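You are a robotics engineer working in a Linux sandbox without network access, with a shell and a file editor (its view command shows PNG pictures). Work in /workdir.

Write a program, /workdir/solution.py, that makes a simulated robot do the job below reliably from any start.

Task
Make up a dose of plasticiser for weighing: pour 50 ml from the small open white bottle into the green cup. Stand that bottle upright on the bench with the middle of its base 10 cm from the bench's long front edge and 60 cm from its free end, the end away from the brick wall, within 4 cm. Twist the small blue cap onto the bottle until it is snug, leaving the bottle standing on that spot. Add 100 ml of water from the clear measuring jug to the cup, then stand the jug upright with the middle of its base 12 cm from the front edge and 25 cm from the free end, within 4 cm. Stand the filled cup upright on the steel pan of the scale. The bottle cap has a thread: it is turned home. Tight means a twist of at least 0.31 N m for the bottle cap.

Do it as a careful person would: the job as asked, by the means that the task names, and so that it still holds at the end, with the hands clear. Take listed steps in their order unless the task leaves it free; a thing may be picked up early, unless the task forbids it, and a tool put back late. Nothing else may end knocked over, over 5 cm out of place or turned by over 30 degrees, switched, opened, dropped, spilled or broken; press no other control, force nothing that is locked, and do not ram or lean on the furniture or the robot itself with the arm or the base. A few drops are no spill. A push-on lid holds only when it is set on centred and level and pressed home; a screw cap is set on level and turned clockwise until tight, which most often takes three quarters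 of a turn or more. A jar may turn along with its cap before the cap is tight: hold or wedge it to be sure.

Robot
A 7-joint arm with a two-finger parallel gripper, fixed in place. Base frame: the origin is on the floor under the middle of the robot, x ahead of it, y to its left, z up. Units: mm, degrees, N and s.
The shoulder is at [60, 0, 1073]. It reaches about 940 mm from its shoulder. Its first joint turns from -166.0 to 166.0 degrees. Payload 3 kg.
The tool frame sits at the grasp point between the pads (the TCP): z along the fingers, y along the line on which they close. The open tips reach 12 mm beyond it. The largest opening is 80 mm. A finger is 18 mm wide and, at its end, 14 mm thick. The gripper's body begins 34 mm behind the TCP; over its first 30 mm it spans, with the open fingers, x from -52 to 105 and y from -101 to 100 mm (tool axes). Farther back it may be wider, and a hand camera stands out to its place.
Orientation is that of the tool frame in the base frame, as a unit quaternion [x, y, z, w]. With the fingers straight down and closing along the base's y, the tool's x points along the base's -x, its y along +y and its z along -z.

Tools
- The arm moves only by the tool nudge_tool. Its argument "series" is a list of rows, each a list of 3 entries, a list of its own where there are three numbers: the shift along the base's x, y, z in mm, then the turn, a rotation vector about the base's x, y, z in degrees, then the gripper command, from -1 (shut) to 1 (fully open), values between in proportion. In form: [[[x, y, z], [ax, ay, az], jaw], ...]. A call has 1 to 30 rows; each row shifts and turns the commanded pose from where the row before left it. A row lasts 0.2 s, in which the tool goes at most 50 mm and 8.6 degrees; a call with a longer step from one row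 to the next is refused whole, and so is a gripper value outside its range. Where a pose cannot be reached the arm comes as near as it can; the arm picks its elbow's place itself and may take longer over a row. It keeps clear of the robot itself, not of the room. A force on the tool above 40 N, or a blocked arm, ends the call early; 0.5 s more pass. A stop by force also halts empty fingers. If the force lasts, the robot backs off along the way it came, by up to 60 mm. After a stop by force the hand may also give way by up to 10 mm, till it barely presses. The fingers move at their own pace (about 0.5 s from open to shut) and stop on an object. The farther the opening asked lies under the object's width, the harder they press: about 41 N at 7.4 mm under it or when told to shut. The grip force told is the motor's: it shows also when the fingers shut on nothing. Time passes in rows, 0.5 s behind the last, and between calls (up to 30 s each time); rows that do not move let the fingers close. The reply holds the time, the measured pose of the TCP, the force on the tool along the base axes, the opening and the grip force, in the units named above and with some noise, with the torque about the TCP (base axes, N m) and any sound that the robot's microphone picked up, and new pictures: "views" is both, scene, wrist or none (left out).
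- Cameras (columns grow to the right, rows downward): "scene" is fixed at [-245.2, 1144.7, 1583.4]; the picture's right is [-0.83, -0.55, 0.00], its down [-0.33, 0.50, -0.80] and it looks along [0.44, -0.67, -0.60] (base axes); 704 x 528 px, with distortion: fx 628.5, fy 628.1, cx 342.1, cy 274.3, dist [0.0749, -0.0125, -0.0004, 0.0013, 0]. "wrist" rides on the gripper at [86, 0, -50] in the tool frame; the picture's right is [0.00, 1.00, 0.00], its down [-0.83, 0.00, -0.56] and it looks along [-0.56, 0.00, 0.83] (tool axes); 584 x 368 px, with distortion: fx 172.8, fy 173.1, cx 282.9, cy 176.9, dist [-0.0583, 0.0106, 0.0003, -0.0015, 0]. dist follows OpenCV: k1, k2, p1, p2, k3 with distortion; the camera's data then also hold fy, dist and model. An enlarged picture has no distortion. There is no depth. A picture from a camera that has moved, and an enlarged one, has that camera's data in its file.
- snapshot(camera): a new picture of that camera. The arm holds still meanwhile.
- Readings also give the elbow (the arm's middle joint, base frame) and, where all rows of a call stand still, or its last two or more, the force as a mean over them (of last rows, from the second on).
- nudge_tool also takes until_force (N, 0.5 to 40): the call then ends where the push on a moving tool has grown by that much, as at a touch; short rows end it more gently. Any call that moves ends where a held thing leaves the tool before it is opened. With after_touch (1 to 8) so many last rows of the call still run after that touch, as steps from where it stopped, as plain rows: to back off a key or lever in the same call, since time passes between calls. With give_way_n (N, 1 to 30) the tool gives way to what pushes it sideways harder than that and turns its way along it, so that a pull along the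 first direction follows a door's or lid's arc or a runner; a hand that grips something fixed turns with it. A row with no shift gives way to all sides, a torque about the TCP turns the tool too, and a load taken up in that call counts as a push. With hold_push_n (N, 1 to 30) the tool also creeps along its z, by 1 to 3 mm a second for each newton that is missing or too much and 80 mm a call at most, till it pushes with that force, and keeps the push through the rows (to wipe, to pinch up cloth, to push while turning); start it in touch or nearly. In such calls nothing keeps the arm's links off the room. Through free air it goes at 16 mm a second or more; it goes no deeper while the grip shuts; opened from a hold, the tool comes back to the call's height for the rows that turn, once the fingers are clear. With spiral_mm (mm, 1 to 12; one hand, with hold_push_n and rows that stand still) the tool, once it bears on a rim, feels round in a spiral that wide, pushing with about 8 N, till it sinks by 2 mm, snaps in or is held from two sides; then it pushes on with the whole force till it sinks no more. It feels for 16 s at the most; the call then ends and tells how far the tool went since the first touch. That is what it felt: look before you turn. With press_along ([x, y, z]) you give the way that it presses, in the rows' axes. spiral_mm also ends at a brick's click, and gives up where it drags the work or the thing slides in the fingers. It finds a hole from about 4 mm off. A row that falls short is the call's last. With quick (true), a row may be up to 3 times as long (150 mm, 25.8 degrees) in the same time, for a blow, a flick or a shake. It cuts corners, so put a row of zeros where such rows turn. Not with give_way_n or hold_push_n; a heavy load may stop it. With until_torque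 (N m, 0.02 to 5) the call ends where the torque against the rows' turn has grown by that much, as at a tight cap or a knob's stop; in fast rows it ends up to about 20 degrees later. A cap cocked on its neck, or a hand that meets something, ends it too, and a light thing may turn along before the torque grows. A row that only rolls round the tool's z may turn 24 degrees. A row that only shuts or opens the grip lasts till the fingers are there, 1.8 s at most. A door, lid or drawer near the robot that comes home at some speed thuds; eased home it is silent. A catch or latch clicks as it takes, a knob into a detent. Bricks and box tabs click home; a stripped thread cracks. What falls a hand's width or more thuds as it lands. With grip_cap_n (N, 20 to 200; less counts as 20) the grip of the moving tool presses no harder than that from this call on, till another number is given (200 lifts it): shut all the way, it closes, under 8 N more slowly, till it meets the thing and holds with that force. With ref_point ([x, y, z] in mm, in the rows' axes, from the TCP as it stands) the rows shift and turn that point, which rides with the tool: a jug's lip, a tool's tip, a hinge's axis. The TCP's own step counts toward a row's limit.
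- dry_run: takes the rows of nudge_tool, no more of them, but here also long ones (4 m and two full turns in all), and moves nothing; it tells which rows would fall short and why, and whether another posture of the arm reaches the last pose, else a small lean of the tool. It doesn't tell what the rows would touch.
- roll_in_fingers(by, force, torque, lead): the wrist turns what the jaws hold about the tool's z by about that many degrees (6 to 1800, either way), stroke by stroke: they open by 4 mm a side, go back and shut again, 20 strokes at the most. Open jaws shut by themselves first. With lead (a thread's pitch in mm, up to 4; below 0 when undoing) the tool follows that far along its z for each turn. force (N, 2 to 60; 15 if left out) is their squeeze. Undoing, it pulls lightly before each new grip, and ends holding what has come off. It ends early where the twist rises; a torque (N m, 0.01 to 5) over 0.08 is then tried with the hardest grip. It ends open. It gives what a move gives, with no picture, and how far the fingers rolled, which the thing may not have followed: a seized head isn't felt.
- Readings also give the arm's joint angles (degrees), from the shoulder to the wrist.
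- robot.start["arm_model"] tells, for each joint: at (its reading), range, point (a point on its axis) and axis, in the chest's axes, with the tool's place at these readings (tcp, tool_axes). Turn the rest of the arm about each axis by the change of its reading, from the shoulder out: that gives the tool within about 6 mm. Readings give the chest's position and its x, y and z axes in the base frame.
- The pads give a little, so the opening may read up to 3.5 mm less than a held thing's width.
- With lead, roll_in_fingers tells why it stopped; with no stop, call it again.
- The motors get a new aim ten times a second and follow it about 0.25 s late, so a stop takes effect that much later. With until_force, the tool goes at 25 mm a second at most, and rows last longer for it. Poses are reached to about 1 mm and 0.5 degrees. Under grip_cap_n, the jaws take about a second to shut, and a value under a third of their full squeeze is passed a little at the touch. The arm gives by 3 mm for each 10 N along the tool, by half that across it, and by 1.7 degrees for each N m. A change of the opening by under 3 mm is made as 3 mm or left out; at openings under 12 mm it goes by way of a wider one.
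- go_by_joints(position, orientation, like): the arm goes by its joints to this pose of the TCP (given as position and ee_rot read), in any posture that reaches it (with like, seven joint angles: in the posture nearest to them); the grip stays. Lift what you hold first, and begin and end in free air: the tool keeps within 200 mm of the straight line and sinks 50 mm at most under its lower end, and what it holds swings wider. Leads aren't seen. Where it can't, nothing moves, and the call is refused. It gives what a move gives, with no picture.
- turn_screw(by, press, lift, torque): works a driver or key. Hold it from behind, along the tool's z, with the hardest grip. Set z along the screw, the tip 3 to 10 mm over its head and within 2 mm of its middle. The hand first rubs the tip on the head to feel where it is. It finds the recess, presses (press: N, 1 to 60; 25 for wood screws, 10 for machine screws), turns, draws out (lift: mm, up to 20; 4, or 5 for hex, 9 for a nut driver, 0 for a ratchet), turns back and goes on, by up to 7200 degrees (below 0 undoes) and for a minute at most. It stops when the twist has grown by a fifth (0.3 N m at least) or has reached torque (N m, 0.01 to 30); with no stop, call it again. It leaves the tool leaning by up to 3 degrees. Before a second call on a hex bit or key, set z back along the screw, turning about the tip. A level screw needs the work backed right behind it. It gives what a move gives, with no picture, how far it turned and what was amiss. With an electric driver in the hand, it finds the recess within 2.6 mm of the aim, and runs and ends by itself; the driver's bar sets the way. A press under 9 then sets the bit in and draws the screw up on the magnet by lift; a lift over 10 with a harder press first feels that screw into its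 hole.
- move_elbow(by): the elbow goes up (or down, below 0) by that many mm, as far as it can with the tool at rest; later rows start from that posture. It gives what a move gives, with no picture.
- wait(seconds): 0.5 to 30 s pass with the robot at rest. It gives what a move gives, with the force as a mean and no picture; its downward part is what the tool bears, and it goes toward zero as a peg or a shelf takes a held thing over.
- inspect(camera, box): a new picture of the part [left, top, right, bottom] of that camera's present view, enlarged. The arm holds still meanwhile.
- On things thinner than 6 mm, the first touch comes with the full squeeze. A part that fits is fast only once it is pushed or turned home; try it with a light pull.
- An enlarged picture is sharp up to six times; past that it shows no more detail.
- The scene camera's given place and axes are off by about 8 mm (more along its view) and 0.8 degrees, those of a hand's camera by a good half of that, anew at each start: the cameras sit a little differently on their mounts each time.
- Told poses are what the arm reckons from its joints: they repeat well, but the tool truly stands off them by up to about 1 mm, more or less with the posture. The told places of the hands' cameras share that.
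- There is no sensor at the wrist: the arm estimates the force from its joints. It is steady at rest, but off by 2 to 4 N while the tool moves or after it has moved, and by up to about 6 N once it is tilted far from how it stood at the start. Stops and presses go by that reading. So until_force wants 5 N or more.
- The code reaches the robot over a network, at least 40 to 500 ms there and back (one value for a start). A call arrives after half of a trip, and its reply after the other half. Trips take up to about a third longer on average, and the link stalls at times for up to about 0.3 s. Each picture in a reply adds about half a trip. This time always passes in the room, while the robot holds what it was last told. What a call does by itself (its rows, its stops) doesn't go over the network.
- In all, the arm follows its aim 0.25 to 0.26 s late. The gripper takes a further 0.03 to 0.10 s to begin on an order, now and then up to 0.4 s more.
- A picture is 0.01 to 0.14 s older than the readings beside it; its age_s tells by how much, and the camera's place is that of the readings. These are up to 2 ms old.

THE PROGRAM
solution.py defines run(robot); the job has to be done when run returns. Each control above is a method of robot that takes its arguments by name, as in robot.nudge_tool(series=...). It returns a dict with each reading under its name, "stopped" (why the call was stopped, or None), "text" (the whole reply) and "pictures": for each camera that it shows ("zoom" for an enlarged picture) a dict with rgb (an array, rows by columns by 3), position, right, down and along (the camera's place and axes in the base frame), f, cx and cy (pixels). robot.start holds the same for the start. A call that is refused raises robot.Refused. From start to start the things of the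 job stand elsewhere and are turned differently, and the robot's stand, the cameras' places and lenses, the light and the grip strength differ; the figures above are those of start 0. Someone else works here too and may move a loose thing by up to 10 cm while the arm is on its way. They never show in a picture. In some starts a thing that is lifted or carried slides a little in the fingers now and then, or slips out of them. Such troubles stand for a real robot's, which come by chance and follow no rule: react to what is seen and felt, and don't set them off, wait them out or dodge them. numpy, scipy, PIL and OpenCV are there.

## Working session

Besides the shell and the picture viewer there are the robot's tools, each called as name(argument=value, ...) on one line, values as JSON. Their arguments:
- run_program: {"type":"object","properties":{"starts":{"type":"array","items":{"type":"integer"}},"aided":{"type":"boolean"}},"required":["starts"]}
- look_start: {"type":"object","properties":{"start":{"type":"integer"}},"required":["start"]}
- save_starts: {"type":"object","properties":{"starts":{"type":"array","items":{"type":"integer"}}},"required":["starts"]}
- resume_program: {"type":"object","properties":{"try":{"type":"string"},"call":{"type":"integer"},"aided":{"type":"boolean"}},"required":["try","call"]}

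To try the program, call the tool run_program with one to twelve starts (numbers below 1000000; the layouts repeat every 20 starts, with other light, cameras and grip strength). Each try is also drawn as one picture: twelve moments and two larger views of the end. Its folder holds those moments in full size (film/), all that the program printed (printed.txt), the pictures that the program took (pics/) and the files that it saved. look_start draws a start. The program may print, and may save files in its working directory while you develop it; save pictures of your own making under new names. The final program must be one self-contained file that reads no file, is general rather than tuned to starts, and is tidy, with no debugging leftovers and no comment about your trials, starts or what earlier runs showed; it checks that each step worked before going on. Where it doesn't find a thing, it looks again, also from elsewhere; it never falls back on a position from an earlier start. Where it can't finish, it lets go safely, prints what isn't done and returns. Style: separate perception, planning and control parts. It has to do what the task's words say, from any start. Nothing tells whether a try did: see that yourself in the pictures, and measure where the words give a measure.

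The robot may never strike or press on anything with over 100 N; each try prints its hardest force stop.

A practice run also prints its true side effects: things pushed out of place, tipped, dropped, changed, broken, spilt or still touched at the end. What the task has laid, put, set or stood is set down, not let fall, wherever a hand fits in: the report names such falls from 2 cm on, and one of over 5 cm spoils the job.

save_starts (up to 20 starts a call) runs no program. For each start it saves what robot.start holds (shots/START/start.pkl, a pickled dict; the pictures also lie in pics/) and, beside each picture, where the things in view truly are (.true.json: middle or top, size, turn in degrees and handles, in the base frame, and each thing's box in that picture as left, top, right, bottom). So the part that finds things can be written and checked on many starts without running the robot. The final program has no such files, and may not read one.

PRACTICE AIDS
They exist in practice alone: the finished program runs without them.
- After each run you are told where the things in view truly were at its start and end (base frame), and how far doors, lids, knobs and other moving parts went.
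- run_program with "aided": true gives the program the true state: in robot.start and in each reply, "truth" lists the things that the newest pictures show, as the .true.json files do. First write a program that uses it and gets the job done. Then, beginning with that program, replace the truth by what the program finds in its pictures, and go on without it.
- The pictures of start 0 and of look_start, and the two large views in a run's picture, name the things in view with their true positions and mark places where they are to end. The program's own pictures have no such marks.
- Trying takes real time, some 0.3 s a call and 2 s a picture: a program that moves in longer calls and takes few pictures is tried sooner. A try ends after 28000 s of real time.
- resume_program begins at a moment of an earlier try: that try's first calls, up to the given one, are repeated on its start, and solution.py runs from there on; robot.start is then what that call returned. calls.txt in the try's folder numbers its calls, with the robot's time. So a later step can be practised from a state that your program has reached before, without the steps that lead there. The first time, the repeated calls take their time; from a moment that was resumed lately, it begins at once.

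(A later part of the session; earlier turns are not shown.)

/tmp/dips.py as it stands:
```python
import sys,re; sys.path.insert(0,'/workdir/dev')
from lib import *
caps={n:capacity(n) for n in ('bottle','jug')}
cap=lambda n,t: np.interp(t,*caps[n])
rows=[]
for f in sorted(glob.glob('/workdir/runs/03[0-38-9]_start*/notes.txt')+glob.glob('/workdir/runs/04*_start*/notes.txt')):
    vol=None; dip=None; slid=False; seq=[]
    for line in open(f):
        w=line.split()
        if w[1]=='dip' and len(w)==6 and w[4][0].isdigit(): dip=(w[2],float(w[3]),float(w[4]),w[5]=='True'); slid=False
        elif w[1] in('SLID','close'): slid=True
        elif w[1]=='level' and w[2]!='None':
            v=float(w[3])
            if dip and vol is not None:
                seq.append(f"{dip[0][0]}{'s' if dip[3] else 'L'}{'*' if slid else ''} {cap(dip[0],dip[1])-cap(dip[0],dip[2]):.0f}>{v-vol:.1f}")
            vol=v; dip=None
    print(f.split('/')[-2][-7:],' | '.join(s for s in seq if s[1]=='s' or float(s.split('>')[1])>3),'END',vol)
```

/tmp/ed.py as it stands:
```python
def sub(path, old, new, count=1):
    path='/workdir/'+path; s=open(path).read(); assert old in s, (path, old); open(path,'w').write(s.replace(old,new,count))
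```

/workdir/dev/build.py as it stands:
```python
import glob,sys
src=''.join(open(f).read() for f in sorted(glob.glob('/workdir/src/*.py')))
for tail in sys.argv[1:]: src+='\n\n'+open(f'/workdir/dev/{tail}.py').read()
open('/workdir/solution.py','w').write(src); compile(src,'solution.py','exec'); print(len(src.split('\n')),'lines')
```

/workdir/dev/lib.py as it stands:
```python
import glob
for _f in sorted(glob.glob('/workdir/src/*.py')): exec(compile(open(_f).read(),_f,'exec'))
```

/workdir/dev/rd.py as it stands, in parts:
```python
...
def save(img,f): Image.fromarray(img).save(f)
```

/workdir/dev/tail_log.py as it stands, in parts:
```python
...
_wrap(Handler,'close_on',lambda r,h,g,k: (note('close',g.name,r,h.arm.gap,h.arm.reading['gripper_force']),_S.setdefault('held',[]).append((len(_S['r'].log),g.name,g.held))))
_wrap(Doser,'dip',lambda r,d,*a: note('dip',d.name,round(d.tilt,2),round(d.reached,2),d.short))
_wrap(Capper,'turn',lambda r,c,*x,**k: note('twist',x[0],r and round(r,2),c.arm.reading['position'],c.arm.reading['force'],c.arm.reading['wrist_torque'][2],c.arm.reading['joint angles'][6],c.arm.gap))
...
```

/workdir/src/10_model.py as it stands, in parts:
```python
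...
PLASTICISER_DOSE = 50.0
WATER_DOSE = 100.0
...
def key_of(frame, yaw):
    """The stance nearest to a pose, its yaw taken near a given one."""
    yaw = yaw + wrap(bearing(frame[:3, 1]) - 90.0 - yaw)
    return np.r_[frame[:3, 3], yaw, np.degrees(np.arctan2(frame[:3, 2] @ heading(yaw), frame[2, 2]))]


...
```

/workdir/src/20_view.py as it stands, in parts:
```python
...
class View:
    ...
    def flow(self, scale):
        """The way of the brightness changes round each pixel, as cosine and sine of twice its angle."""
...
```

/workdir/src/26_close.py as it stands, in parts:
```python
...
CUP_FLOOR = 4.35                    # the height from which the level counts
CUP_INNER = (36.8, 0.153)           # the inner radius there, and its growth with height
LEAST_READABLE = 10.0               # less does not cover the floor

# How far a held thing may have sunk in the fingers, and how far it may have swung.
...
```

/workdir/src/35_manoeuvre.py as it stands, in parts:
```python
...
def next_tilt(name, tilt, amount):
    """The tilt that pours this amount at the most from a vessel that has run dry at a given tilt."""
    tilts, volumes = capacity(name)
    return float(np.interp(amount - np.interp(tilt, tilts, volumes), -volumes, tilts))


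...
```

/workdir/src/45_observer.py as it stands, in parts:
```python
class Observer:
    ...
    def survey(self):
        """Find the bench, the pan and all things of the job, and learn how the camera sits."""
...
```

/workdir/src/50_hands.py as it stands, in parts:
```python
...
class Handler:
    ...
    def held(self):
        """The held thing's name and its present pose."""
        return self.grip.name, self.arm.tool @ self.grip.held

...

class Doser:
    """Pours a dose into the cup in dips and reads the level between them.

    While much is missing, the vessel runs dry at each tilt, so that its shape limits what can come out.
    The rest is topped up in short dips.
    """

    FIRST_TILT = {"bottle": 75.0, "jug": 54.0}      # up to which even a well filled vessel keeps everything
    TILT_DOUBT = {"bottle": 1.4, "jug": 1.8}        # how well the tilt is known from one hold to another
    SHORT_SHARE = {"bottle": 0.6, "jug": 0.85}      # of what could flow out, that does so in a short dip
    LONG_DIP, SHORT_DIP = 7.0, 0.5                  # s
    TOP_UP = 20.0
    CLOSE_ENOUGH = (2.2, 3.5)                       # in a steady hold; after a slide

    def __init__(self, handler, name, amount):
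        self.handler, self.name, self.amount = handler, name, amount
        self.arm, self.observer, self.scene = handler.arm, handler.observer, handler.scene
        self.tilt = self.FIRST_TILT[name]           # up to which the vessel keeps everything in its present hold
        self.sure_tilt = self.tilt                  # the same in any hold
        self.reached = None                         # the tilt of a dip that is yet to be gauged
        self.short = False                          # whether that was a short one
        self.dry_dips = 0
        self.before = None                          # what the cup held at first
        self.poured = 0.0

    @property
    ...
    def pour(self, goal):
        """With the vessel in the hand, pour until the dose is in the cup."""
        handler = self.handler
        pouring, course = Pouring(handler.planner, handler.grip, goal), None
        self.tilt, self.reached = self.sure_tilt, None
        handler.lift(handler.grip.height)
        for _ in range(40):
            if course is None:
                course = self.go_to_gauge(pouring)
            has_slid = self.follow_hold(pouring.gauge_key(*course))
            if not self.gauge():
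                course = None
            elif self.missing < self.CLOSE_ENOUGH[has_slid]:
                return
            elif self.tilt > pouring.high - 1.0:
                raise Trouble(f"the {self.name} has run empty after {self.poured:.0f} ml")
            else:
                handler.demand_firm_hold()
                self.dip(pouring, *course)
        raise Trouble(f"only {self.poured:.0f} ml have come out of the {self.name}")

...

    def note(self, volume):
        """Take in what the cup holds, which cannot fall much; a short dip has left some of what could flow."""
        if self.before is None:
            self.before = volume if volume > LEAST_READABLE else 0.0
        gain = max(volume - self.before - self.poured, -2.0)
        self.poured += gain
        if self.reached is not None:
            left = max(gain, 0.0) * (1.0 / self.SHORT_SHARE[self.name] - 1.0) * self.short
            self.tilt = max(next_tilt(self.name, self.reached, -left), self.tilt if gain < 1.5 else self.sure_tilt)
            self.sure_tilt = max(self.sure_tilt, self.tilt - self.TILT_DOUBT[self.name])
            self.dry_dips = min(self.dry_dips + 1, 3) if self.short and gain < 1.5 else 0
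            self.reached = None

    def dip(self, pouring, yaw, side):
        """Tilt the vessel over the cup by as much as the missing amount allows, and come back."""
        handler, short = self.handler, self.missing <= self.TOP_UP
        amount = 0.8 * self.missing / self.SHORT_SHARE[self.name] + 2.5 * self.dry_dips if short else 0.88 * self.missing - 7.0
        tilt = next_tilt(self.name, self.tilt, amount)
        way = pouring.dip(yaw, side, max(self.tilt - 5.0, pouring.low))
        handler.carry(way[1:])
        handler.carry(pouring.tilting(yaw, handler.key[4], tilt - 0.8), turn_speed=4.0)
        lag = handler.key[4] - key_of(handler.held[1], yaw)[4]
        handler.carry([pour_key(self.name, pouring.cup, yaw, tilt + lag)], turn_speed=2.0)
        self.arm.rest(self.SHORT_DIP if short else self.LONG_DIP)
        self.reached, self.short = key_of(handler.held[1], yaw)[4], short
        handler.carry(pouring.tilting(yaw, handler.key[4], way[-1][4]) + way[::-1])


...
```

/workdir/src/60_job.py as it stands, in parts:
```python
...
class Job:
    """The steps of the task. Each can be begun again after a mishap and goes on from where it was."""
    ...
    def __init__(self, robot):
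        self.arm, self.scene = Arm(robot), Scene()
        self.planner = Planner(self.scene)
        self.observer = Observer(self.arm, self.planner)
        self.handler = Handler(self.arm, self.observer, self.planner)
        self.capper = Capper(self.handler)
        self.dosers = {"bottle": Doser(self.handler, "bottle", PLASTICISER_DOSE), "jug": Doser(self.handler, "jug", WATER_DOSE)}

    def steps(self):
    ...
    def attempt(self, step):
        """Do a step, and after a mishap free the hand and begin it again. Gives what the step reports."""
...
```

```bash
cd /workdir; cp -r src src_bak7; cat > /tmp/e1.py <<'EOF'
import sys; sys.path.insert(0,'/tmp')
from ed import sub
f='src/50_hands.py'
sub(f,'''    CLOSE_ENOUGH = (2.2, 3.5)                       # in a steady hold; after a slide

    def __init__(self, handler, name, amount):
''','''    CLOSE_ENOUGH = (2.2, 3.5)                       # in a steady hold; after a slide
    LEAST_GAIN = 1.5                                # that tells a flow from the gauge's noise

    def __init__(self, handler, name, amount, before=None):
''')
sub(f,'''        self.reached = None                         # the tilt of a dip that is yet to be gauged
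        self.short = False                          # whether that was a short one
        self.dry_dips = 0
        self.before = None                          # what the cup held at first
        self.poured = 0.0
''','''        self.wet_tilt = np.inf                      # the tilt at which it last poured
        self.last = None                            # a dip that is yet to be gauged
        self.dry_dips, self.dry_from = 0, 0.0       # short dips in a row that gave nothing; what was poured before them
        self.before = before                        # what the cup held at first
        self.poured = 0.0
''')
sub(f,'''        self.tilt, self.reached = self.sure_tilt, None
        handler.lift''','''        self.tilt, self.last = self.sure_tilt, None
        handler.lift''')
sub(f,'''            self.reached = None
        if has_slid:
            sag = key[4] - key_of(handler.held[1], key[3])[4]
            self.tilt, self.reached = self.sure_tilt, self.reached and self.reached - max(sag, 0.0)
''','''            self.last = None
        if has_slid:
            sag = max(key[4] - key_of(handler.held[1], key[3])[4], 0.0)
            self.tilt, self.last = self.sure_tilt, self.last and self.last._replace(sag=sag)
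''')
s=open('/workdir/'+f).read()
a=s.index('    def note(self, volume):'); b=s.index('    def dip(self, pouring')
s=s[:a]+'''    def note(self, volume):
        """Take in what the cup holds, which cannot fall much."""
        if self.before is None:
            self.before = volume
        gain = max(volume - self.before - self.poured, -2.0)
        self.poured += gain
        if self.last is not None:
            self.learn(self.last, gain)
            self.last = None

    def learn(self, dip, gain):
        """Tell from a dip's gain how far the vessel can now be tilted; a short one has left some of what could flow."""
        name = self.name
        if gain >= self.LEAST_GAIN:
            self.tilt = self.sure_tilt = next_tilt(name, self.sure_tilt, gain)
            self.wet_tilt = dip.tilt
        left = max(gain, 0.0) * (1.0 / self.SHORT_SHARE[name] - 1.0) * dip.short
        self.tilt = max(self.tilt, next_tilt(name, dip.tilt - dip.sag, -left))
        self.sure_tilt = max(self.sure_tilt, min(self.tilt - dip.doubt, self.wet_tilt - 0.4))
        if dip.short and self.poured < self.dry_from + self.LEAST_GAIN:
            self.dry_dips = min(self.dry_dips + 1, 3)
        else:
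            self.dry_dips, self.dry_from = 0, self.poured

'''+s[b:]
open('/workdir/'+f,'w').write(s)
sub(f,"+ 2.5 * self.dry_dips if short","+ 2.0 * self.dry_dips if short")
sub(f,'''        self.reached, self.short = key_of(handler.held[1], yaw)[4], short
''','''        reached, unslid = key_of(handler.held[1], yaw)[4], key_of(self.arm.tool @ handler.taken, yaw)[4]
        self.last = Dip(reached, 0.0, self.TILT_DOUBT[self.name] + max(reached - unslid, 0.0), short)
''')
sub(f,'''class Doser:
''','''# A dip: the tilt that it reached, how much a slide may have taken off that, the doubt about it, and whether it was short.
Dip = collections.namedtuple("Dip", "tilt sag doubt short")


class Doser:
''')
sub('src/26_close.py','''LEAST_READABLE = 10.0               # less does not cover the floor
''','')
sub('src/60_job.py','''        self.dosers = {"bottle": Doser(self.handler, "bottle", PLASTICISER_DOSE), "jug": Doser(self.handler, "jug", WATER_DOSE)}
''','''        self.dosers = {"bottle": Doser(self.handler, "bottle", PLASTICISER_DOSE, before=0.0),
                       "jug": Doser(self.handler, "jug", WATER_DOSE)}
''')
sub('dev/tail_log.py',"round(d.reached,2),d.short))","round(d.last.tilt,2),d.last.short))")
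EOF
python3 /tmp/e1.py; grep -n "LEAST_READABLE\|\.reached\|\.short" src/*; python3 dev/build.py tail_log
```

```text
src/50_hands.py:318:        left = max(gain, 0.0) * (1.0 / self.SHORT_SHARE[name] - 1.0) * dip.short
src/50_hands.py:321:        if dip.short and self.poured < self.dry_from + self.LEAST_GAIN:
2394 lines
```

View /workdir/runs/038_start85/pics/056_zoom.png

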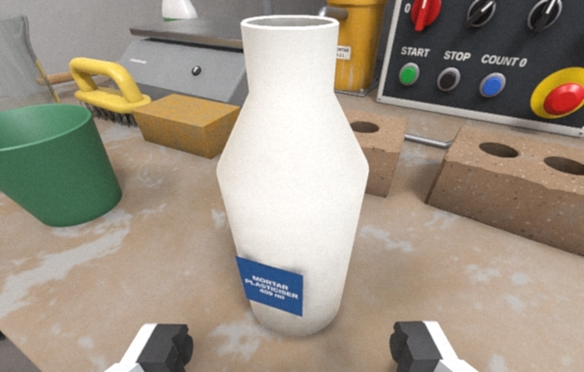

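```bash
cd /workdir; sed -n 50,66p runs/038_start85/calls.txt | cut -c1-120; ls runs/038_start85/pics | grep png | sed -n 28,42p
```

```text
50 61.8 s nudge_tool
51 62.0 s snapshot
52 63.9 s nudge_tool
53 67.2 s nudge_tool
54 71.5 s nudge_tool
55 71.7 s snapshot
56 72.3 s inspect
57 77.1 s nudge_tool
58 79.7 s nudge_tool
59 81.3 s nudge_tool
60 89.0 s wait
61 94.0 s nudge_tool
62 94.1 s snapshot
63 94.9 s inspect
64 99.7 s nudge_tool
65 102.3 s nudge_tool
66 104.0 s nudge_tool
066_wrist.png
067_zoom.png
076_wrist.png
078_zoom.png
086_wrist.png
087_zoom.png
095_wrist.png
098_zoom.png
106_wrist.png
108_zoom.png
109_wrist.png
112_wrist.png
114_wrist.png
121_zoom.png
122_wrist.png
```

```bash
cd /workdir; python3 -c "
from PIL import Image
import numpy as np
ims=[Image.open(f'runs/038_start85/pics/{n}_zoom.png').convert('RGB') for n in ('067','078','087','098')]
w,h=ims[0].size
o=Image.new('RGB',(2*w,2*h))
for i,im in enumerate(ims): o.paste(im.resize((w,h)),((i%2)*w,(i//2)*h))
o.save('/tmp/m.png')"
```

```text
(no output)
```

View /tmp/m.png

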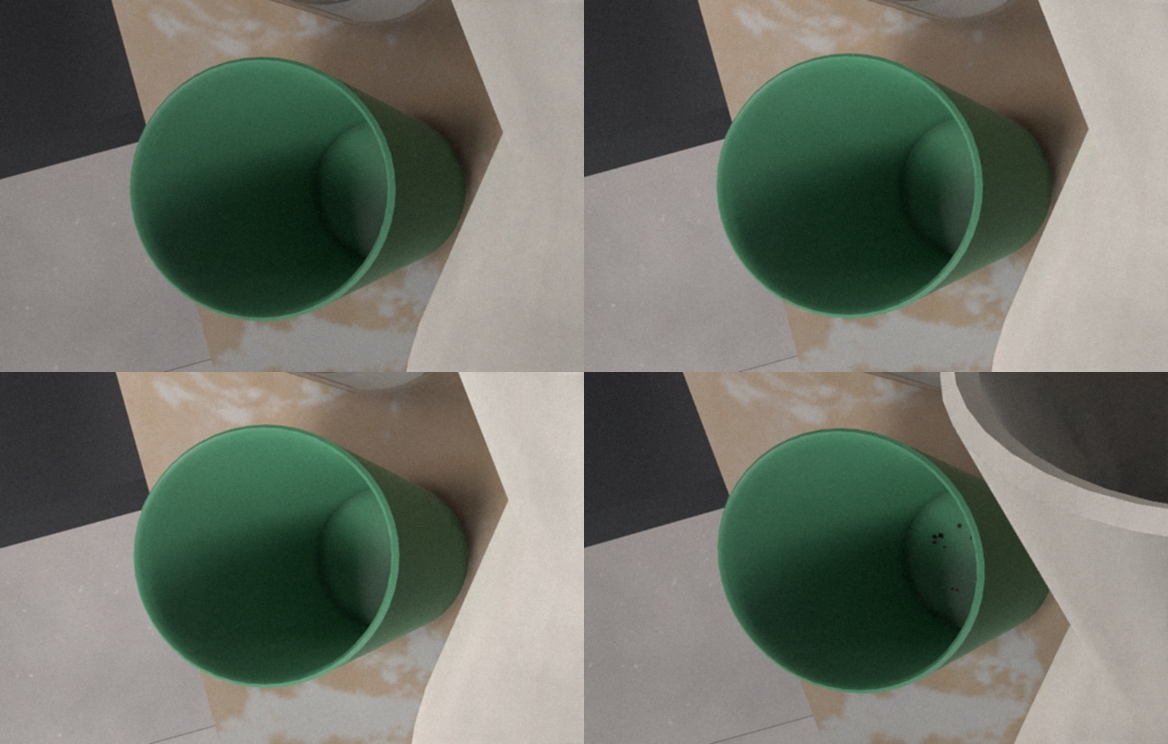

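```bash
cd /workdir; cat > /tmp/e2.py <<'EOF'
import sys; sys.path.insert(0,'/tmp')
from ed import sub
sub('src/26_close.py','''CUP_INNER = (36.8, 0.153)           # the inner radius there, and its growth with height
''','''CUP_INNER = (36.8, 0.153)           # the inner radius there, and its growth with height
LEAST_READABLE = 12.0               # less cannot be told from the shade along the floor's edge
''')
sub('src/50_hands.py','''        if gain >= self.LEAST_GAIN:
''','''        if gain >= self.LEAST_GAIN and self.before + self.poured > LEAST_READABLE:
''')
EOF
python3 /tmp/e2.py; cat dev/tail_cap.py; cat /tmp/cp3.py; cat runs/038_start84/printed.txt; grep -n "" runs/038_start84/notes.txt | sed -n '/STEP 4[0-9] ml/,$p' | cut -c1-140 | head -50
```

```text
def dev_run(robot):
    job=Job(robot); job.observer.survey()
    h=job.handler
    print(job.attempt(lambda: job.stand('bottle')))
    job.TRIES=2
    print(job.attempt(job.cap))
import sys,time; sys.path.insert(0,'/workdir/dev')
from rd import *
def show(s,uv):
    S=true_scene(s); S.foot['bottle']=S.bench.point(600,100); S.foot['cap']=S.bench.point(*uv); P=Planner(S); t=time.time()
    pl=cap_plans(P); b=max(pl,key=lambda p:p.merit) if pl else None
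    txt=f'{s} {uv} r={np.hypot(*(S.foot["cap"]-ARM_FOOT)[:2]):.0f} '
    if b is None: return txt+'NONE'
    txt+=f'merit {b.merit:.2f} '
    if b.goal is not None:
        S.foot['cap']=b.goal; d=cap_plans(P)[0]
        txt+=f'fetch slant {np.degrees(np.arccos(-b.grip.held[2,2])):.0f} h {b.grip.height} to {S.bench.local(b.goal)[:2].round()} then {d.merit:.2f}'
    return txt+f' {time.time()-t:.1f}s'
for s in range(20): print(show(s,(850,130)))
for s in (3,4,15):
    for uv in ((950,130),(920,200),(862,183),(850,225),(850,35),(760,130),(680,110),(660,100),(600,180),(560,35),(700,200)): print(show(s,uv))
Done: find the bench and the things.
Done: pour the plasticiser (47 ml).
Done: stand the bottle on its spot (1 mm off).
Mishap: the cap slipped out of the fingers.
Mishap: the cap could not be taken up.
Mishap: the cap could not be taken up.
Mishap: the cap could not be taken up.
Mishap: the cap could not be taken up.
Mishap: the cap could not be taken up.
Not done: cap the bottle; add the water; stand the jug on its spot; stand the cup on the scale; check that all is in place.
41:103 STEP 47 ml t 236.7
42:105 held bottle [-0.6  0.  -1.3 -1. ] 0.45 0.03
43:107 held bottle [-2.   0.  -0.4  5.2] 0.43 0.02
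44:113  fit bottle [-0.9  0.1] 0.0 0.82
45:113 STEP 1 mm off t 258.7
46:117  fit cap [ 0.1 -0.1] 0.0 0.71
47:121 plan ('cap', np.float64(1.0), array([ 0., -0., 14.]), np.float64(75.0))
48:123  fit cap [-0.9  0.1] 0.0 0.77
49:125  fit cap [0.2 0.1] 0.0 0.8
50:129 held cap [-1.4 -1.5  1.4 -0.6] 0.87 0.32
51:135 close cap True 36.6 28.4
52:137 HEARD thud
53:137 STOP stopped in row 4: the held thing left the tool; the commanded pose is now the measured one [1.2, 0.8, 0.7]
54:142  fit bottle [ 0.6 -1.4] 0.0 0.86
55:145  fit cap [-9.  -1.4] 0.0 0.02
56:147  fit cap [-0.7  0.9] 0.0 0.75
57:151  fit cap [ 0.1 -0.6] 0.0 0.72
58:152 plan None
59:156  fit cap [0.1 0.9] 0.0 0.71
60:157 plan None
61:161  fit cap [-0.2 -0.9] 0.0 0.73
62:162 plan None
63:166  fit cap [0.2 0.7] 0.0 0.71
64:167 plan None
65:171  fit bottle [-0.7  0.6] 0.0 0.89
66:175  fit cap [-0.7 -0.6] 0.0 0.71
67:176 plan None
68:181  fit cap [ 0.7 -0.2] 0.0 0.72
69:182 plan None
70:186  fit cap [0.1 0.9] 0.0 0.72
71:187 plan None
72:189  fit cap [0.  0.1] 0.0 0.72
73:190 plan None
74:194  fit bottle [ 1.2 -0.3] 0.0 0.88
75:197  fit cap [-0.2 -0.9] 0.0 0.72
76:198 plan None
77:200  fit cap [-0.4  0.2] 0.0 0.72
78:201 plan None
79:205  fit cap [0.7 0.5] 0.0 0.72
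80:206 plan None
81:208  fit cap [-0.1  0.3] 0.0 0.72
82:209 plan None
83:213  fit bottle [-0.7  0.5] 0.0 0.88
84:216  fit cap [-0.3 -0.7] 0.0 0.71
85:217 plan None
86:219  fit cap [ 0.1 -0.1] 0.0 0.71
87:220 plan None
88:224  fit cap [-0.1  0.7] 0.0 0.72
89:225 plan None
90:227  fit cap [-0.1 -0.3] 0.0 0.72
```

```bash
cd /workdir; grep -n "robot.start" src/*; sed -n 135,146p runs/038_start84/calls.txt; cat > dev/tail_cap2.py <<'EOF'
def dev_run(robot):
    r=robot.nudge_tool(series=[[[0,0,0],[0,0,0],1.0]],views='both'); robot.start={**robot.start,**r}
    job=Job(robot); job.observer.survey()
    job.TRIES=2
    print(job.attempt(job.cap))
EOF
python3 dev/build.py tail_log tail_cap2
```

```text
src/40_control.py:17:        self.reading = robot.start
src/40_control.py:19:        self.opening = robot.start["finger_gap"] if robot.start["gripper_force"] < 5.0 else SHUT
src/45_observer.py:11:        first = arm.robot.start["pictures"]["wrist"]
src/45_observer.py:121:        pictures = self.arm.robot.start["pictures"]
135 296.8 s nudge_tool
136 300.6 s nudge_tool
137 302.2 s nudge_tool
138 303.8 s nudge_tool
139 306.1 s nudge_tool
140 308.3 s go_by_joints
141 310.3 s go_by_joints
142 310.7 s inspect
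143 313.5 s go_by_joints
144 316.1 s go_by_joints
145 316.4 s inspect
146 316.9 s snapshot
2402 lines
```

resume_program(try="038_start84", call=141, aided=true)

```text
start 84: the program ran to its end; ended at 596 s after 170 calls; force stops 0; side effects: none; picture: runs/039_start84/film.png
truly, at the start (base frame, mm): plasticiser bottle middle [365.0, -534.0, 932.0], turned -48.0 degrees; mixing cup middle [328.0, -280.0, 893.0], turned -90.0 degrees; front of the bench top [340.0, -700.0, 850.0], turned -90.0 degrees; measuring jug middle [334.0, -143.0, 922.0], turned 8.0 degrees; bench scale pan top [768.0, -140.0, 955.0], turned -90.0 degrees; bottle cap middle [318.0, -650.0, 858.0], turned -90.0 degrees; mortar dropping middle [508.0, -400.0, 861.0], turned 10.0 degrees
truly, at the end (base frame, mm): plasticiser bottle middle [312.0, -404.0, 932.0], turned 38.0 degrees; mixing cup middle [328.0, -280.0, 893.0], turned -90.0 degrees; front of the bench top [340.0, -700.0, 850.0], turned -90.0 degrees; measuring jug middle [334.0, -143.0, 922.0], turned 8.0 degrees; bench scale pan top [768.0, -140.0, 955.0], turned -90.0 degrees; bottle cap middle [312.0, -404.0, 1010.0], turned 167.0 degrees; mortar dropping middle [508.0, -400.0, 861.0], turned 10.0 degrees; masonry sponge middle [508.0, -270.0, 873.0]; half brick middle [543.0, -520.0, 878.0], turned -82.0 degrees; bench scale tare button middle [604.0, -200.0, 914.0], slid to -0.0 (shut 0.0, open 2.0); scrubbing brush middle [508.0, -97.0, 892.0], turned -88.0 degrees; face brick middle [553.0, -710.0, 878.0], turned -94.0 degrees
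truly, parts that move: bench scale tare button slides from 0 (shut) to 2 (open) mm: -0 at the start, -0 to -0 on the way, -0 at the end; power isolator turns from -90 (shut) to 0 (open) degrees: 0 at the start, 0 to 0 on the way, 0 at the end; mortar pump slides from 0 (shut) to 35 (open) mm: -0 at the start, -0 to -0 on the way, -0 at the end; belt direction switch turns from -40 (shut) to 40 (open) degrees: 40 at the start, 40 to 40 on the way, 40 at the end; start button slides from 0 (shut) to 5 (open) mm: -0 at the start, -0 to -0 on the way, -0 at the end; belt speed dial turns from -60 (shut) to 60 (open) degrees: 0 at the start, 0 to 0 on the way, 0 at the end; stop button slides from 0 (shut) to 5 (open) mm: -0 at the start, -0 to -0 on the way, -0 at the end; agitator switch turns from -40 (shut) to 40 (open) degrees: -40 at the start, -40 to -40 on the way, -40 at the end
0.37 N m, 5 mm off
```

```bash
cd /workdir; grep -v twist runs/039_start84/notes.txt | cut -c1-150; python3 dev/build.py tail_log
```

```text
22  fit bottle [ 0.4 -1.4] 0.0 0.85
23  fit cap [-1.5 -1.1] 0.0 0.71
29  fit cup [-3.3 -4.1] 0.0 0.84
33  fit jug [0.4 0.4] 187.9 0.55
35  fit jug [-0.2  0. ] 189.1 0.53
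37  fit cap [ 0.3 -0.1] 0.0 0.71
42 plan ('cap', np.float64(0.99), array([ 0., -0., 14.]), np.float64(180.0))
44  fit cap [0.5 1. ] 0.0 0.82
46  fit cap [0.  0.4] 0.0 0.8
50 held cap [-0.7  0.9 -0.6 -0.3] 0.89 0.66
51 close cap True 36.6 27.9
54 held cap [-0.7  0.   0.4 -0.3] 0.86 0.03
56 held cap [-0.7  0.   0.4 -0.3] 0.86 0.03
63  fit cap [-1.2 -0.4] 0.0 0.69
68 plan ('cap', np.float64(0.99), array([ 0., -0., 14.]), np.float64(90.0))
70  fit cap [ 0.9 -0.4] 0.0 0.76
72  fit cap [-0.3 -0.2] 0.0 0.8
76 held cap [-1.4  0.6  0.  -0.5] 0.89 0.48
82 close cap True 36.6 28.3
85 mouth [ 311.12 -402.07] [ 1.15 -1.28] 0.64
87 mouth [ 309.02 -402.34] [-0.95 -1.55] 0.55
88 held cap [ 0.6  0.   0.3 -1.1] 0.81 0.34
104 seated 1018.3 [-0.21  1.99]
170  fit cap [ 1.1 -0.1] 0.0 0.74
170 STEP 0.37 N m, 5 mm off t 595.1
2395 lines
```

View /workdir/runs/039_start84/film.png

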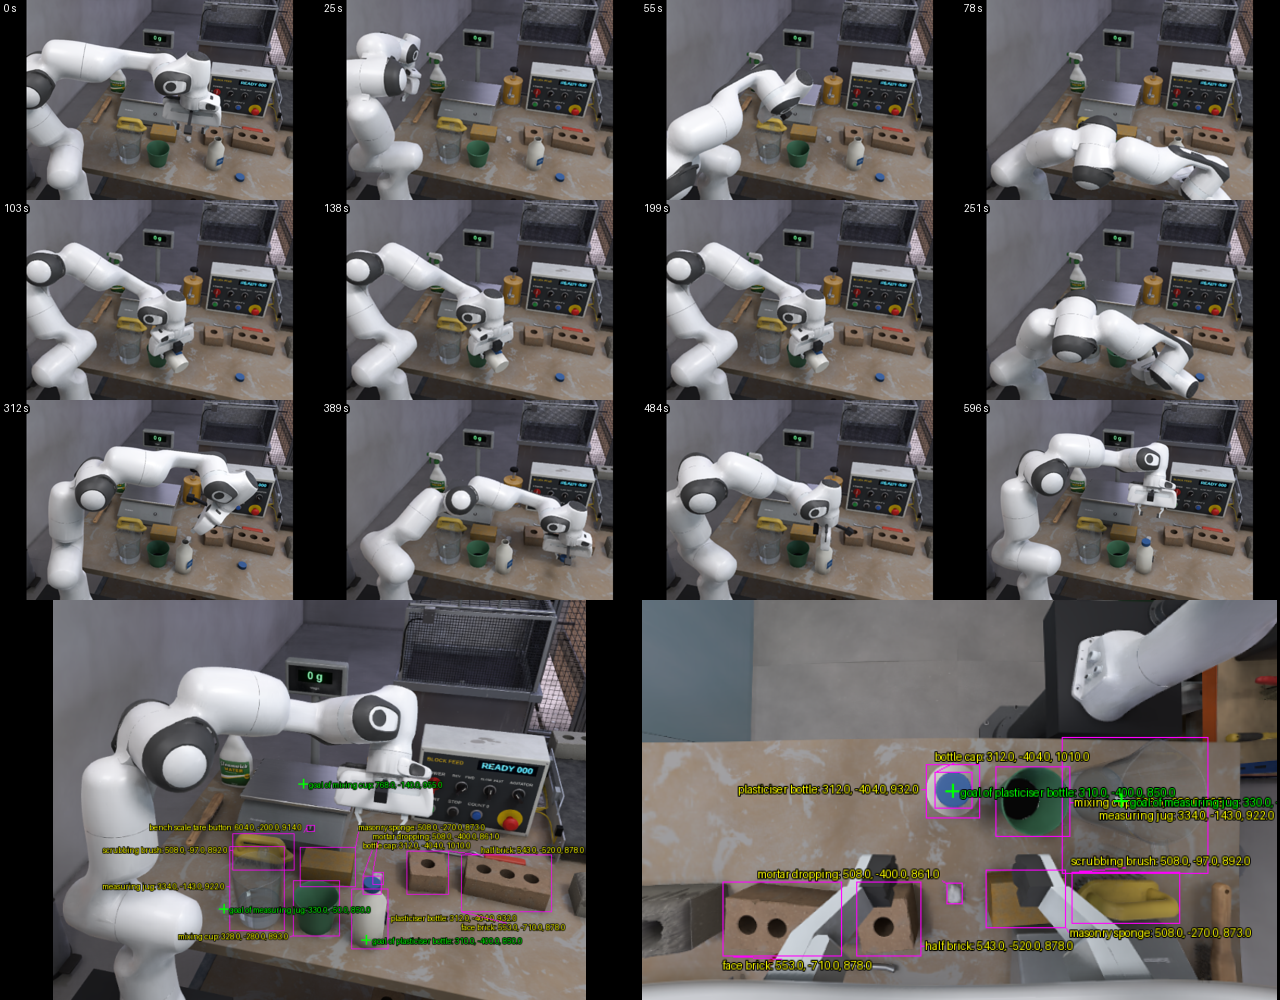

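run_program(starts=[103,87,88,89,90,91])

```text
start 103: the program ran to its end; ended at 622 s after 315 calls; force stops 0; side effects: none; picture: runs/040_start103/film.png
truly, at the start (base frame, mm): plasticiser bottle middle [600.0, 450.0, 932.0], turned 0.0 degrees; mixing cup middle [330.0, 450.0, 893.0], turned 0.0 degrees; front of the bench top [750.0, 440.0, 850.0], turned 0.0 degrees; measuring jug middle [185.0, 450.0, 922.0], turned 0.0 degrees; bench scale pan top [190.0, 890.0, 955.0], turned 0.0 degrees
truly, at the end (base frame, mm): plasticiser bottle middle [453.0, 414.0, 932.0], turned 102.0 degrees; mixing cup middle [189.0, 831.0, 998.0], turned 0.0 degrees; front of the bench top [750.0, 440.0, 850.0], turned 0.0 degrees; measuring jug middle [116.0, 426.0, 922.0], turned 22.0 degrees; bench scale pan top [190.0, 890.0, 955.0], turned 0.0 degrees; scrubbing brush middle [147.0, 630.0, 892.0], turned 2.0 degrees; bottle cap middle [453.0, 414.0, 1010.0], turned -87.0 degrees; bench scale tare button middle [250.0, 726.0, 914.0], slid to -0.0 (shut 0.0, open 2.0); masonry sponge middle [320.0, 630.0, 873.0]; wire brush middle [-65.0, 745.0, 870.0], turned 93.0 degrees
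truly, parts that move: bench scale tare button slides from 0 (shut) to 2 (open) mm: -0 at the start, -0 to -0 on the way, -0 at the end; mortar pump slides from 0 (shut) to 35 (open) mm: -0 at the start, -0 to -0 on the way, -0 at the end; power isolator turns from -90 (shut) to 0 (open) degrees: 0 at the start, 0 to 0 on the way, 0 at the end; belt direction switch turns from -40 (shut) to 40 (open) degrees: 40 at the start, 40 to 40 on the way, 40 at the end; stop button slides from 0 (shut) to 5 (open) mm: -0 at the start, -0 to -0 on the way, -0 at the end; start button slides from 0 (shut) to 5 (open) mm: -0 at the start, -0 to -0 on the way, -0 at the end; belt speed dial turns from -60 (shut) to 60 (open) degrees: 0 at the start, 0 to 0 on the way, 0 at the end; agitator switch turns from -40 (shut) to 40 (open) degrees: -40 at the start, -40 to -40 on the way, -40 at the end
Done: find the bench and the things.
Done: pour the plasticiser (48 ml).
Done: stand the bottle on its spot (2 mm off).
Done: cap the bottle (0.33 N m, 7 mm off).
Done: add the water (100 ml).
Done: stand the jug on its spot (6 mm off).
Done: stand the cup on the scale (56 mm from the pan's middle).
Done: check that all is in place (bottle 7 mm off, jug 6 mm off).

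start 87: the program ran to its end; ended at 939 s after 524 calls; force stops 1, the hardest at 40 N; side effects: none; picture: runs/040_start87/film.png
truly, at the start (base frame, mm): plasticiser bottle middle [621.0, 458.0, 932.0], turned 6.0 degrees; mixing cup middle [330.0, 440.0, 893.0], turned 0.0 degrees; front of the bench top [750.0, 440.0, 850.0], turned 0.0 degrees; measuring jug middle [185.0, 440.0, 922.0], turned 0.0 degrees; bench scale pan top [190.0, 880.0, 955.0], turned 0.0 degrees; masonry sponge middle [320.0, 620.0, 873.0]; scrubbing brush middle [147.0, 620.0, 892.0], turned 2.0 degrees
truly, at the end (base frame, mm): plasticiser bottle middle [463.0, 413.0, 932.0], turned 119.0 degrees; mixing cup middle [187.0, 837.0, 998.0], turned 29.0 degrees; front of the bench top [750.0, 440.0, 850.0], turned 0.0 degrees; measuring jug middle [110.0, 413.0, 922.0], turned -52.0 degrees; scrubbing brush middle [147.0, 620.0, 892.0], turned 2.0 degrees; bottle cap middle [463.0, 413.0, 1010.0], turned 20.0 degrees; masonry sponge middle [320.0, 620.0, 873.0]; bench scale tare button middle [250.0, 716.0, 914.0], slid to -0.0 (shut 0.0, open 2.0)
truly, parts that move: bench scale tare button slides from 0 (shut) to 2 (open) mm: -0 at the start, -0 to -0 on the way, -0 at the end; spray bottle trigger turns from 0 (shut) to 20 (open) degrees: -0 at the start, -0 to -0 on the way, -0 at the end; power isolator turns from -90 (shut) to 0 (open) degrees: 0 at the start, 0 to 0 on the way, 0 at the end; mortar pump slides from 0 (shut) to 35 (open) mm: -0 at the start, -0 to -0 on the way, -0 at the end; belt direction switch turns from -40 (shut) to 40 (open) degrees: 40 at the start, 40 to 40 on the way, 40 at the end; start button slides from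 0 (shut) to 5 (open) mm: -0 at the start, -0 to -0 on the way, -0 at the end; stop button slides from 0 (shut) to 5 (open) mm: -0 at the start, -0 to -0 on the way, -0 at the end; count reset button slides from 0 (shut) to 5 (open) mm: -0 at the start, -0 to -0 on the way, -0 at the end
Done: find the bench and the things.
Mishap: the bottle no longer sits as it was gripped.
Mishap: the bottle no longer sits as it was gripped.
Done: pour the plasticiser (50 ml).
Done: stand the bottle on its spot (3 mm off).
Mishap: the cap does not go over the neck.
Done: cap the bottle (0.35 N m, 13 mm off).
Done: add the water (98 ml).
Done: stand the jug on its spot (4 mm off).
Done: stand the cup on the scale (41 mm from the pan's middle).
Done: check that all is in place (bottle 13 mm off, jug 4 mm off).

start 88: the program ran to its end; ended at 764 s after 387 calls; force stops 1, the hardest at 40 N; side effects: none; picture: runs/040_start88/film.png
truly, at the start (base frame, mm): plasticiser bottle middle [538.0, 420.0, 932.0], turned 27.0 degrees; mixing cup middle [280.0, 440.0, 893.0], turned 0.0 degrees; front of the bench top [700.0, 440.0, 850.0], turned 0.0 degrees; measuring jug middle [135.0, 440.0, 922.0], turned 0.0 degrees; bench scale pan top [140.0, 880.0, 955.0], turned 0.0 degrees; masonry sponge middle [270.0, 620.0, 873.0]; bench scale tare button middle [200.0, 716.0, 914.0], slid to -0.0 (shut 0.0, open 2.0); scrubbing brush middle [97.0, 620.0, 892.0], turned 2.0 degrees; mortar dropping middle [400.0, 620.0, 861.0], turned 100.0 degrees
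truly, at the end (base frame, mm): plasticiser bottle middle [403.0, 411.0, 932.0], turned -174.0 degrees; mixing cup middle [143.0, 834.0, 998.0], turned 33.0 degrees; front of the bench top [700.0, 440.0, 850.0], turned 0.0 degrees; measuring jug middle [66.0, 429.0, 922.0], turned 21.0 degrees; bench scale pan top [140.0, 880.0, 955.0], turned 0.0 degrees; scrubbing brush middle [97.0, 620.0, 892.0], turned 2.0 degrees; bench scale tare button middle [200.0, 716.0, 914.0], slid to -0.0 (shut 0.0, open 2.0); masonry sponge middle [270.0, 620.0, 873.0]; bottle cap middle [403.0, 411.0, 1010.0], turned -14.0 degrees; wire brush middle [-115.0, 735.0, 870.0], turned 93.0 degrees
truly, parts that move: bench scale tare button slides from 0 (shut) to 2 (open) mm: -0 at the start, -0 to -0 on the way, -0 at the end; spray bottle trigger turns from 0 (shut) to 20 (open) degrees: -0 at the start, -0 to -0 on the way, -0 at the end; mortar pump slides from 0 (shut) to 35 (open) mm: -0 at the start, -0 to -0 on the way, -0 at the end; power isolator turns from -90 (shut) to 0 (open) degrees: 0 at the start, 0 to 0 on the way, 0 at the end; belt direction switch turns from -40 (shut) to 40 (open) degrees: 40 at the start, 40 to 40 on the way, 40 at the end; start button slides from 0 (shut) to 5 (open) mm: -0 at the start, -0 to -0 on the way, -0 at the end; stop button slides from 0 (shut) to 5 (open) mm: -0 at the start, -0 to -0 on the way, -0 at the end
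Done: find the bench and the things.
Mishap: the bottle no longer sits as it was gripped.
Done: pour the plasticiser (48 ml).
Done: stand the bottle on its spot (2 mm off).
Done: cap the bottle (0.37 N m, 4 mm off).
Done: add the water (99 ml).
Done: stand the jug on its spot (3 mm off).
Done: stand the cup on the scale (43 mm from the pan's middle).
Done: check that all is in place (bottle 4 mm off, jug 3 mm off).

start 89: the program ran to its end; ended at 746 s after 363 calls; force stops 1, the hardest at 40 N; side effects: none; picture: runs/040_start89/film.png
truly, at the start (base frame, mm): plasticiser bottle middle [511.0, 373.0, 932.0], turned -51.0 degrees; mixing cup middle [230.0, 400.0, 893.0], turned 0.0 degrees; front of the bench top [650.0, 390.0, 850.0], turned 0.0 degrees; measuring jug middle [85.0, 400.0, 922.0], turned 0.0 degrees; bench scale pan top [90.0, 840.0, 955.0], turned 0.0 degrees; masonry sponge middle [220.0, 580.0, 873.0]; bench scale tare button middle [150.0, 676.0, 914.0], slid to -0.0 (shut 0.0, open 2.0); mortar dropping middle [350.0, 580.0, 861.0], turned 100.0 degrees; scrubbing brush middle [47.0, 580.0, 892.0], turned 2.0 degrees; half brick middle [470.0, 615.0, 878.0], turned 8.0 degrees
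truly, at the end (base frame, mm): plasticiser bottle middle [351.0, 364.0, 932.0], turned 46.0 degrees; mixing cup middle [89.0, 835.0, 998.0], turned 150.0 degrees; front of the bench top [650.0, 390.0, 850.0], turned 0.0 degrees; measuring jug middle [18.0, 378.0, 922.0], turned 8.0 degrees; scrubbing brush middle [47.0, 580.0, 892.0], turned 2.0 degrees; bottle cap middle [351.0, 364.0, 1010.0], turned -87.0 degrees; bench scale tare button middle [150.0, 676.0, 914.0], slid to -0.0 (shut 0.0, open 2.0); masonry sponge middle [220.0, 580.0, 873.0]; wire brush middle [-165.0, 695.0, 870.0], turned 93.0 degrees
truly, parts that move: bench scale tare button slides from 0 (shut) to 2 (open) mm: -0 at the start, -0 to -0 on the way, -0 at the end; power isolator turns from -90 (shut) to 0 (open) degrees: 0 at the start, 0 to 0 on the way, 0 at the end; mortar pump slides from 0 (shut) to 35 (open) mm: -0 at the start, -0 to -0 on the way, -0 at the end; belt direction switch turns from -40 (shut) to 40 (open) degrees: 40 at the start, 40 to 40 on the way, 40 at the end; start button slides from 0 (shut) to 5 (open) mm: -0 at the start, -0 to -0 on the way, -0 at the end; stop button slides from 0 (shut) to 5 (open) mm: -0 at the start, -0 to -0 on the way, -0 at the end; agitator switch turns from -40 (shut) to 40 (open) degrees: -40 at the start, -40 to -40 on the way, -40 at the end; emergency stop slides from 0 (shut) to 8 (open) mm: 0 at the start, 0 to 0 on the way, 0 at the end
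Done: find the bench and the things.
Done: pour the plasticiser (50 ml).
Done: stand the bottle on its spot (1 mm off).
Done: cap the bottle (0.43 N m, 6 mm off).
Done: add the water (99 ml).
Done: stand the jug on its spot (5 mm off).
Done: stand the cup on the scale (2 mm from the pan's middle).
Done: check that all is in place (bottle 6 mm off, jug 5 mm off).

start 90: the program ran to its end; ended at 682 s after 344 calls; force stops 0; side effects: none; picture: runs/040_start90/film.png
truly, at the start (base frame, mm): plasticiser bottle middle [584.0, 325.0, 932.0], turned 18.0 degrees; mixing cup middle [330.0, 323.0, 893.0], turned 0.0 degrees; front of the bench top [750.0, 340.0, 850.0], turned 0.0 degrees; measuring jug middle [159.0, 360.0, 922.0], turned 169.0 degrees; bench scale pan top [190.0, 763.0, 955.0], turned 0.0 degrees; scrubbing brush middle [147.0, 503.0, 892.0], turned 2.0 degrees; bench scale tare button middle [250.0, 599.0, 914.0], slid to -0.0 (shut 0.0, open 2.0); wire brush middle [-65.0, 618.0, 870.0], turned 93.0 degrees
truly, at the end (base frame, mm): plasticiser bottle middle [453.0, 311.0, 932.0], turned 103.0 degrees; mixing cup middle [189.0, 759.0, 998.0], turned 88.0 degrees; front of the bench top [750.0, 340.0, 850.0], turned 0.0 degrees; measuring jug middle [89.0, 339.0, 922.0], turned 145.0 degrees; scrubbing brush middle [147.0, 503.0, 892.0], turned 2.0 degrees; bench scale tare button middle [250.0, 599.0, 914.0], slid to -0.0 (shut 0.0, open 2.0); masonry sponge middle [320.0, 503.0, 873.0]; bottle cap middle [453.0, 311.0, 1010.0], turned -72.0 degrees; wire brush middle [-65.0, 618.0, 870.0], turned 93.0 degrees; bench scale middle [190.0, 743.0, 1060.0], turned 0.0 degrees
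truly, parts that move: bench scale tare button slides from 0 (shut) to 2 (open) mm: -0 at the start, -0 to -0 on the way, -0 at the end; spray bottle trigger turns from 0 (shut) to 20 (open) degrees: -0 at the start, -0 to -0 on the way, -0 at the end; power isolator turns from -90 (shut) to 0 (open) degrees: 0 at the start, 0 to 0 on the way, 0 at the end; belt direction switch turns from -40 (shut) to 40 (open) degrees: 40 at the start, 40 to 40 on the way, 40 at the end; start button slides from 0 (shut) to 5 (open) mm: -0 at the start, -0 to -0 on the way, -0 at the end; stop button slides from 0 (shut) to 5 (open) mm: -0 at the start, -0 to -0 on the way, -0 at the end; mortar pump slides from 0 (shut) to 35 (open) mm: -0 at the start, -0 to -0 on the way, -0 at the end
Done: find the bench and the things.
Done: pour the plasticiser (53 ml).
Done: stand the bottle on its spot (2 mm off).
Done: cap the bottle (0.38 N m, 4 mm off).
Done: add the water (100 ml).
Done: stand the jug on its spot (5 mm off).
Done: stand the cup on the scale (1 mm from the pan's middle).
Done: check that all is in place (bottle 4 mm off, jug 5 mm off).

start 91: the program ran to its end; ended at 1286 s after 526 calls; force stops 2, the hardest at 40 N; side effects: none; picture: runs/040_start91/film.png
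truly, at the start (base frame, mm): plasticiser bottle middle [581.0, -127.0, 932.0], turned -45.0 degrees; mixing cup middle [424.0, 70.0, 893.0], turned 48.0 degrees; front of the bench top [700.0, -219.0, 850.0], turned -45.0 degrees; measuring jug middle [266.0, 184.0, 922.0], turned 177.0 degrees; bench scale pan top [602.0, 474.0, 955.0], turned -45.0 degrees; masonry sponge middle [510.0, 199.0, 873.0]; mortar dropping middle [602.0, 107.0, 861.0], turned 55.0 degrees
truly, at the end (base frame, mm): plasticiser bottle middle [464.0, -42.0, 932.0], turned 4.0 degrees; mixing cup middle [597.0, 473.0, 998.0], turned -160.0 degrees; front of the bench top [700.0, -219.0, 850.0], turned -45.0 degrees; measuring jug middle [216.0, 239.0, 922.0], turned 154.0 degrees; bench scale pan top [602.0, 474.0, 955.0], turned -45.0 degrees; scrubbing brush middle [387.0, 321.0, 892.0], turned -43.0 degrees; bench scale tare button middle [529.0, 316.0, 914.0], slid to -0.0 (shut 0.0, open 2.0); masonry sponge middle [510.0, 199.0, 873.0]; bottle cap middle [464.0, -42.0, 1010.0], turned -129.0 degrees; wire brush middle [319.0, 552.0, 870.0], turned 48.0 degrees; bench scale middle [588.0, 460.0, 1060.0], turned -45.0 degrees
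truly, parts that move: bench scale tare button slides from 0 (shut) to 2 (open) mm: -0 at the start, -0 to -0 on the way, -0 at the end; mortar pump slides from 0 (shut) to 35 (open) mm: -0 at the start, -0 to -0 on the way, -0 at the end; power isolator turns from -90 (shut) to 0 (open) degrees: 0 at the start, 0 to 0 on the way, 0 at the end; belt direction switch turns from -40 (shut) to 40 (open) degrees: 40 at the start, 40 to 40 on the way, 40 at the end; start button slides from 0 (shut) to 5 (open) mm: -0 at the start, -0 to -0 on the way, -0 at the end; stop button slides from 0 (shut) to 5 (open) mm: -0 at the start, -0 to -0 on the way, -0 at the end
Done: find the bench and the things.
Mishap: the bottle no longer sits as it was gripped.
Mishap: the bottle no longer sits as it was gripped.
Done: pour the plasticiser (48 ml).
Done: stand the bottle on its spot (15 mm off).
Done: cap the bottle (0.38 N m, 16 mm off).
Mishap: the jug no longer sits as it was gripped.
Done: add the water (100 ml).
Done: stand the jug on its spot (2 mm off).
Done: stand the cup on the scale (2 mm from the pan's middle).
Done: check that all is in place (bottle 15 mm off, jug 2 mm off).
```

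```bash
cd /workdir; cat dev/verify.py; grep -E "STOP|HEARD|mouth|held cap|seated|close cap|plan \('cap|fit cap" runs/040_start87/notes.txt | cut -c1-170; echo; grep -E "STOP|HEARD" runs/040_start{88,89,91}/notes.txt | cut -c1-200; sed -i "s#runs/04\*_start\*#runs/04*_start*#" /tmp/dips.py; python3 /tmp/dips.py | tail -6
```

```text
"""Spots against the truth from a run's printed result: verify.py 'front x y yaw' 'bottle x y' 'jug x y turned' 'cup x y' 'pan x y'"""
import sys,re,numpy as np
def h(a): return np.array([np.cos(np.radians(a)),np.sin(np.radians(a))])
def check(front,bottle,jug,cup,pan):
    u,v=h(front[2]),h(front[2]+90); c=np.array(front[:2])-900*u-130*v
    loc=lambda p: np.array([(np.array(p)-c)@u,(np.array(p)-c)@v])
    return dict(bottle=(loc(bottle)-[600,100]).round(),jug=(loc(np.array(jug[:2])-14.3*h(jug[2]))-[250,120]).round(),cup=(loc(cup)-loc(pan)).round())
27  fit cap [ 0.7 -1.5] 0.0 0.68
227  fit cap [ 0.  -0.1] 0.0 0.72
232 plan ('cap', np.float64(1.0), array([ 0., -0., 14.]), np.float64(210.0))
234  fit cap [-0.3  0.1] 0.0 0.82
236  fit cap [0.2 0.4] 0.0 0.88
240 held cap [-1.4  0.   1.4 -1.4] 0.89 0.15
246 close cap True 37.0 25.9
249 mouth [449.97 411.42] [-0.58 -0.8 ] 0.65
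251 mouth [450.07 410.55] [-0.48 -1.67] 0.65
252 held cap [ 0.3  0.  -0.6  0.6] 0.92 0.25
302 held cap [ 0.3  0.  -0.6  0.8] 0.88 0.33
304 held cap [ 0.3  0.  -0.6  0.6] 0.93 0.25
317  fit cap [-3.1  2.4] 0.0 0.73
321 plan ('cap', np.float64(1.0), array([ 0., -0., 14.]), np.float64(180.0))
323  fit cap [ 0.9 -0.3] 0.0 0.76
325  fit cap [0. 0.] 0.0 0.79
329 held cap [-1.4  0.   0.4 -0.6] 0.89 0.38
335 close cap True 37.0 26.0
338 mouth [450.13 411.81] [-0.8   0.58] 0.73
340 mouth [449.86 410.84] [-1.07 -0.39] 0.61
341 held cap [1.  0.  0.  0.1] 0.87 0.56
346 seated 1018.1 [0. 0.]
413  fit cap [ 9.  -3.5] 0.0 0.74
521  fit cap [-0.4  0.2] 0.0 0.77

runs/040_start89/notes.txt:210 STOP stopped in row 2: the force on the tool passed its limit at 40 N (the readings are from af [-0.4, 2.0, 0.7]
runs/040_start91/notes.txt:301 STOP stopped in row 2: the force on the tool passed its limit at 40 N (the readings are from af [-2.4, -0.7, 1.6]
runs/040_start91/notes.txt:317 STOP stopped in row 2: the force on the tool passed its limit at 40 N (the readings are from af [-0.8, 0.5, 1.1]
tart103 bL 39>20.0 | bL 21>11.1 | bs* 24>17.2 | jL 80>44.5 | jL 43>46.7 | js 9>4.2 | js 3>4.3 END 147.5
start87 bL 37>17.8 | bL* 15>22.8 | bs 9>0.2 | bs* 16>-0.1 | bs* 16>-0.1 | bs 21>1.5 | bs* 11>-0.8 | bs 13>0.3 | bs 16>1.7 | bs 16>6.5 | jL 78>46.1 | jL 39>37.8 | js 16>6.3 | js 9>5.1 | js 1>2.7 END 147.9
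start88 bL 36>13.6 | bL 26>18.2 | bs 20>16.1 | jL 80>30.3 | jL 53>54.3 | js 16>7.6 | js 5>4.3 END 144.4
start89 bL 38>29.1 | bL 10>5.1 | bs 22>15.3 | jL 81>34.4 | jL 48>40.9 | jL 11>11.8 | js 11>2.9 | js 10>6.7 | js 3>3.0 END 147.4
start90 bL 37>31.8 | bs 23>13.7 | bs 3>-0.9 | bs* 12>8.9 | jL 80>39.1 | jL 43>36.1 | jL 16>16.1 | js 7>2.3 | js 6>3.2 | js 0>3.1 END 153.1
start91 bL 43>6.9 | bL 32>32.5 | bs* 18>-1.6 | bs* 18>-0.7 | bs 17>0.2 | bs 21>0.1 | bs* 23>9.0 | jL 75>41.3 | jL* 46>36.3 | jL* 13>10.6 | js* 14>0.3 | js 17>-0.2 | js 12>2.6 | js 12>6.1 | js 5>3.9 END 147.7
```

```bash
cd /workdir; ls runs/040_start87/film; python3 -c "
from PIL import Image
import glob
for s in (87,): print([Image.open(f).size for f in sorted(glob.glob(f'runs/040_start{s}/film/*.png'))])"
```

```text
00_0s.png
01_37s.png
02_62s.png
03_103s.png
04_158s.png
05_225s.png
06_289s.png
07_405s.png
08_565s.png
09_735s.png
10_817s.png
11_939s.png
[(640, 400), (640, 400), (640, 400), (640, 400), (640, 400), (640, 400), (640, 400), (640, 400), (640, 400), (640, 400), (640, 400), (640, 400)]
```

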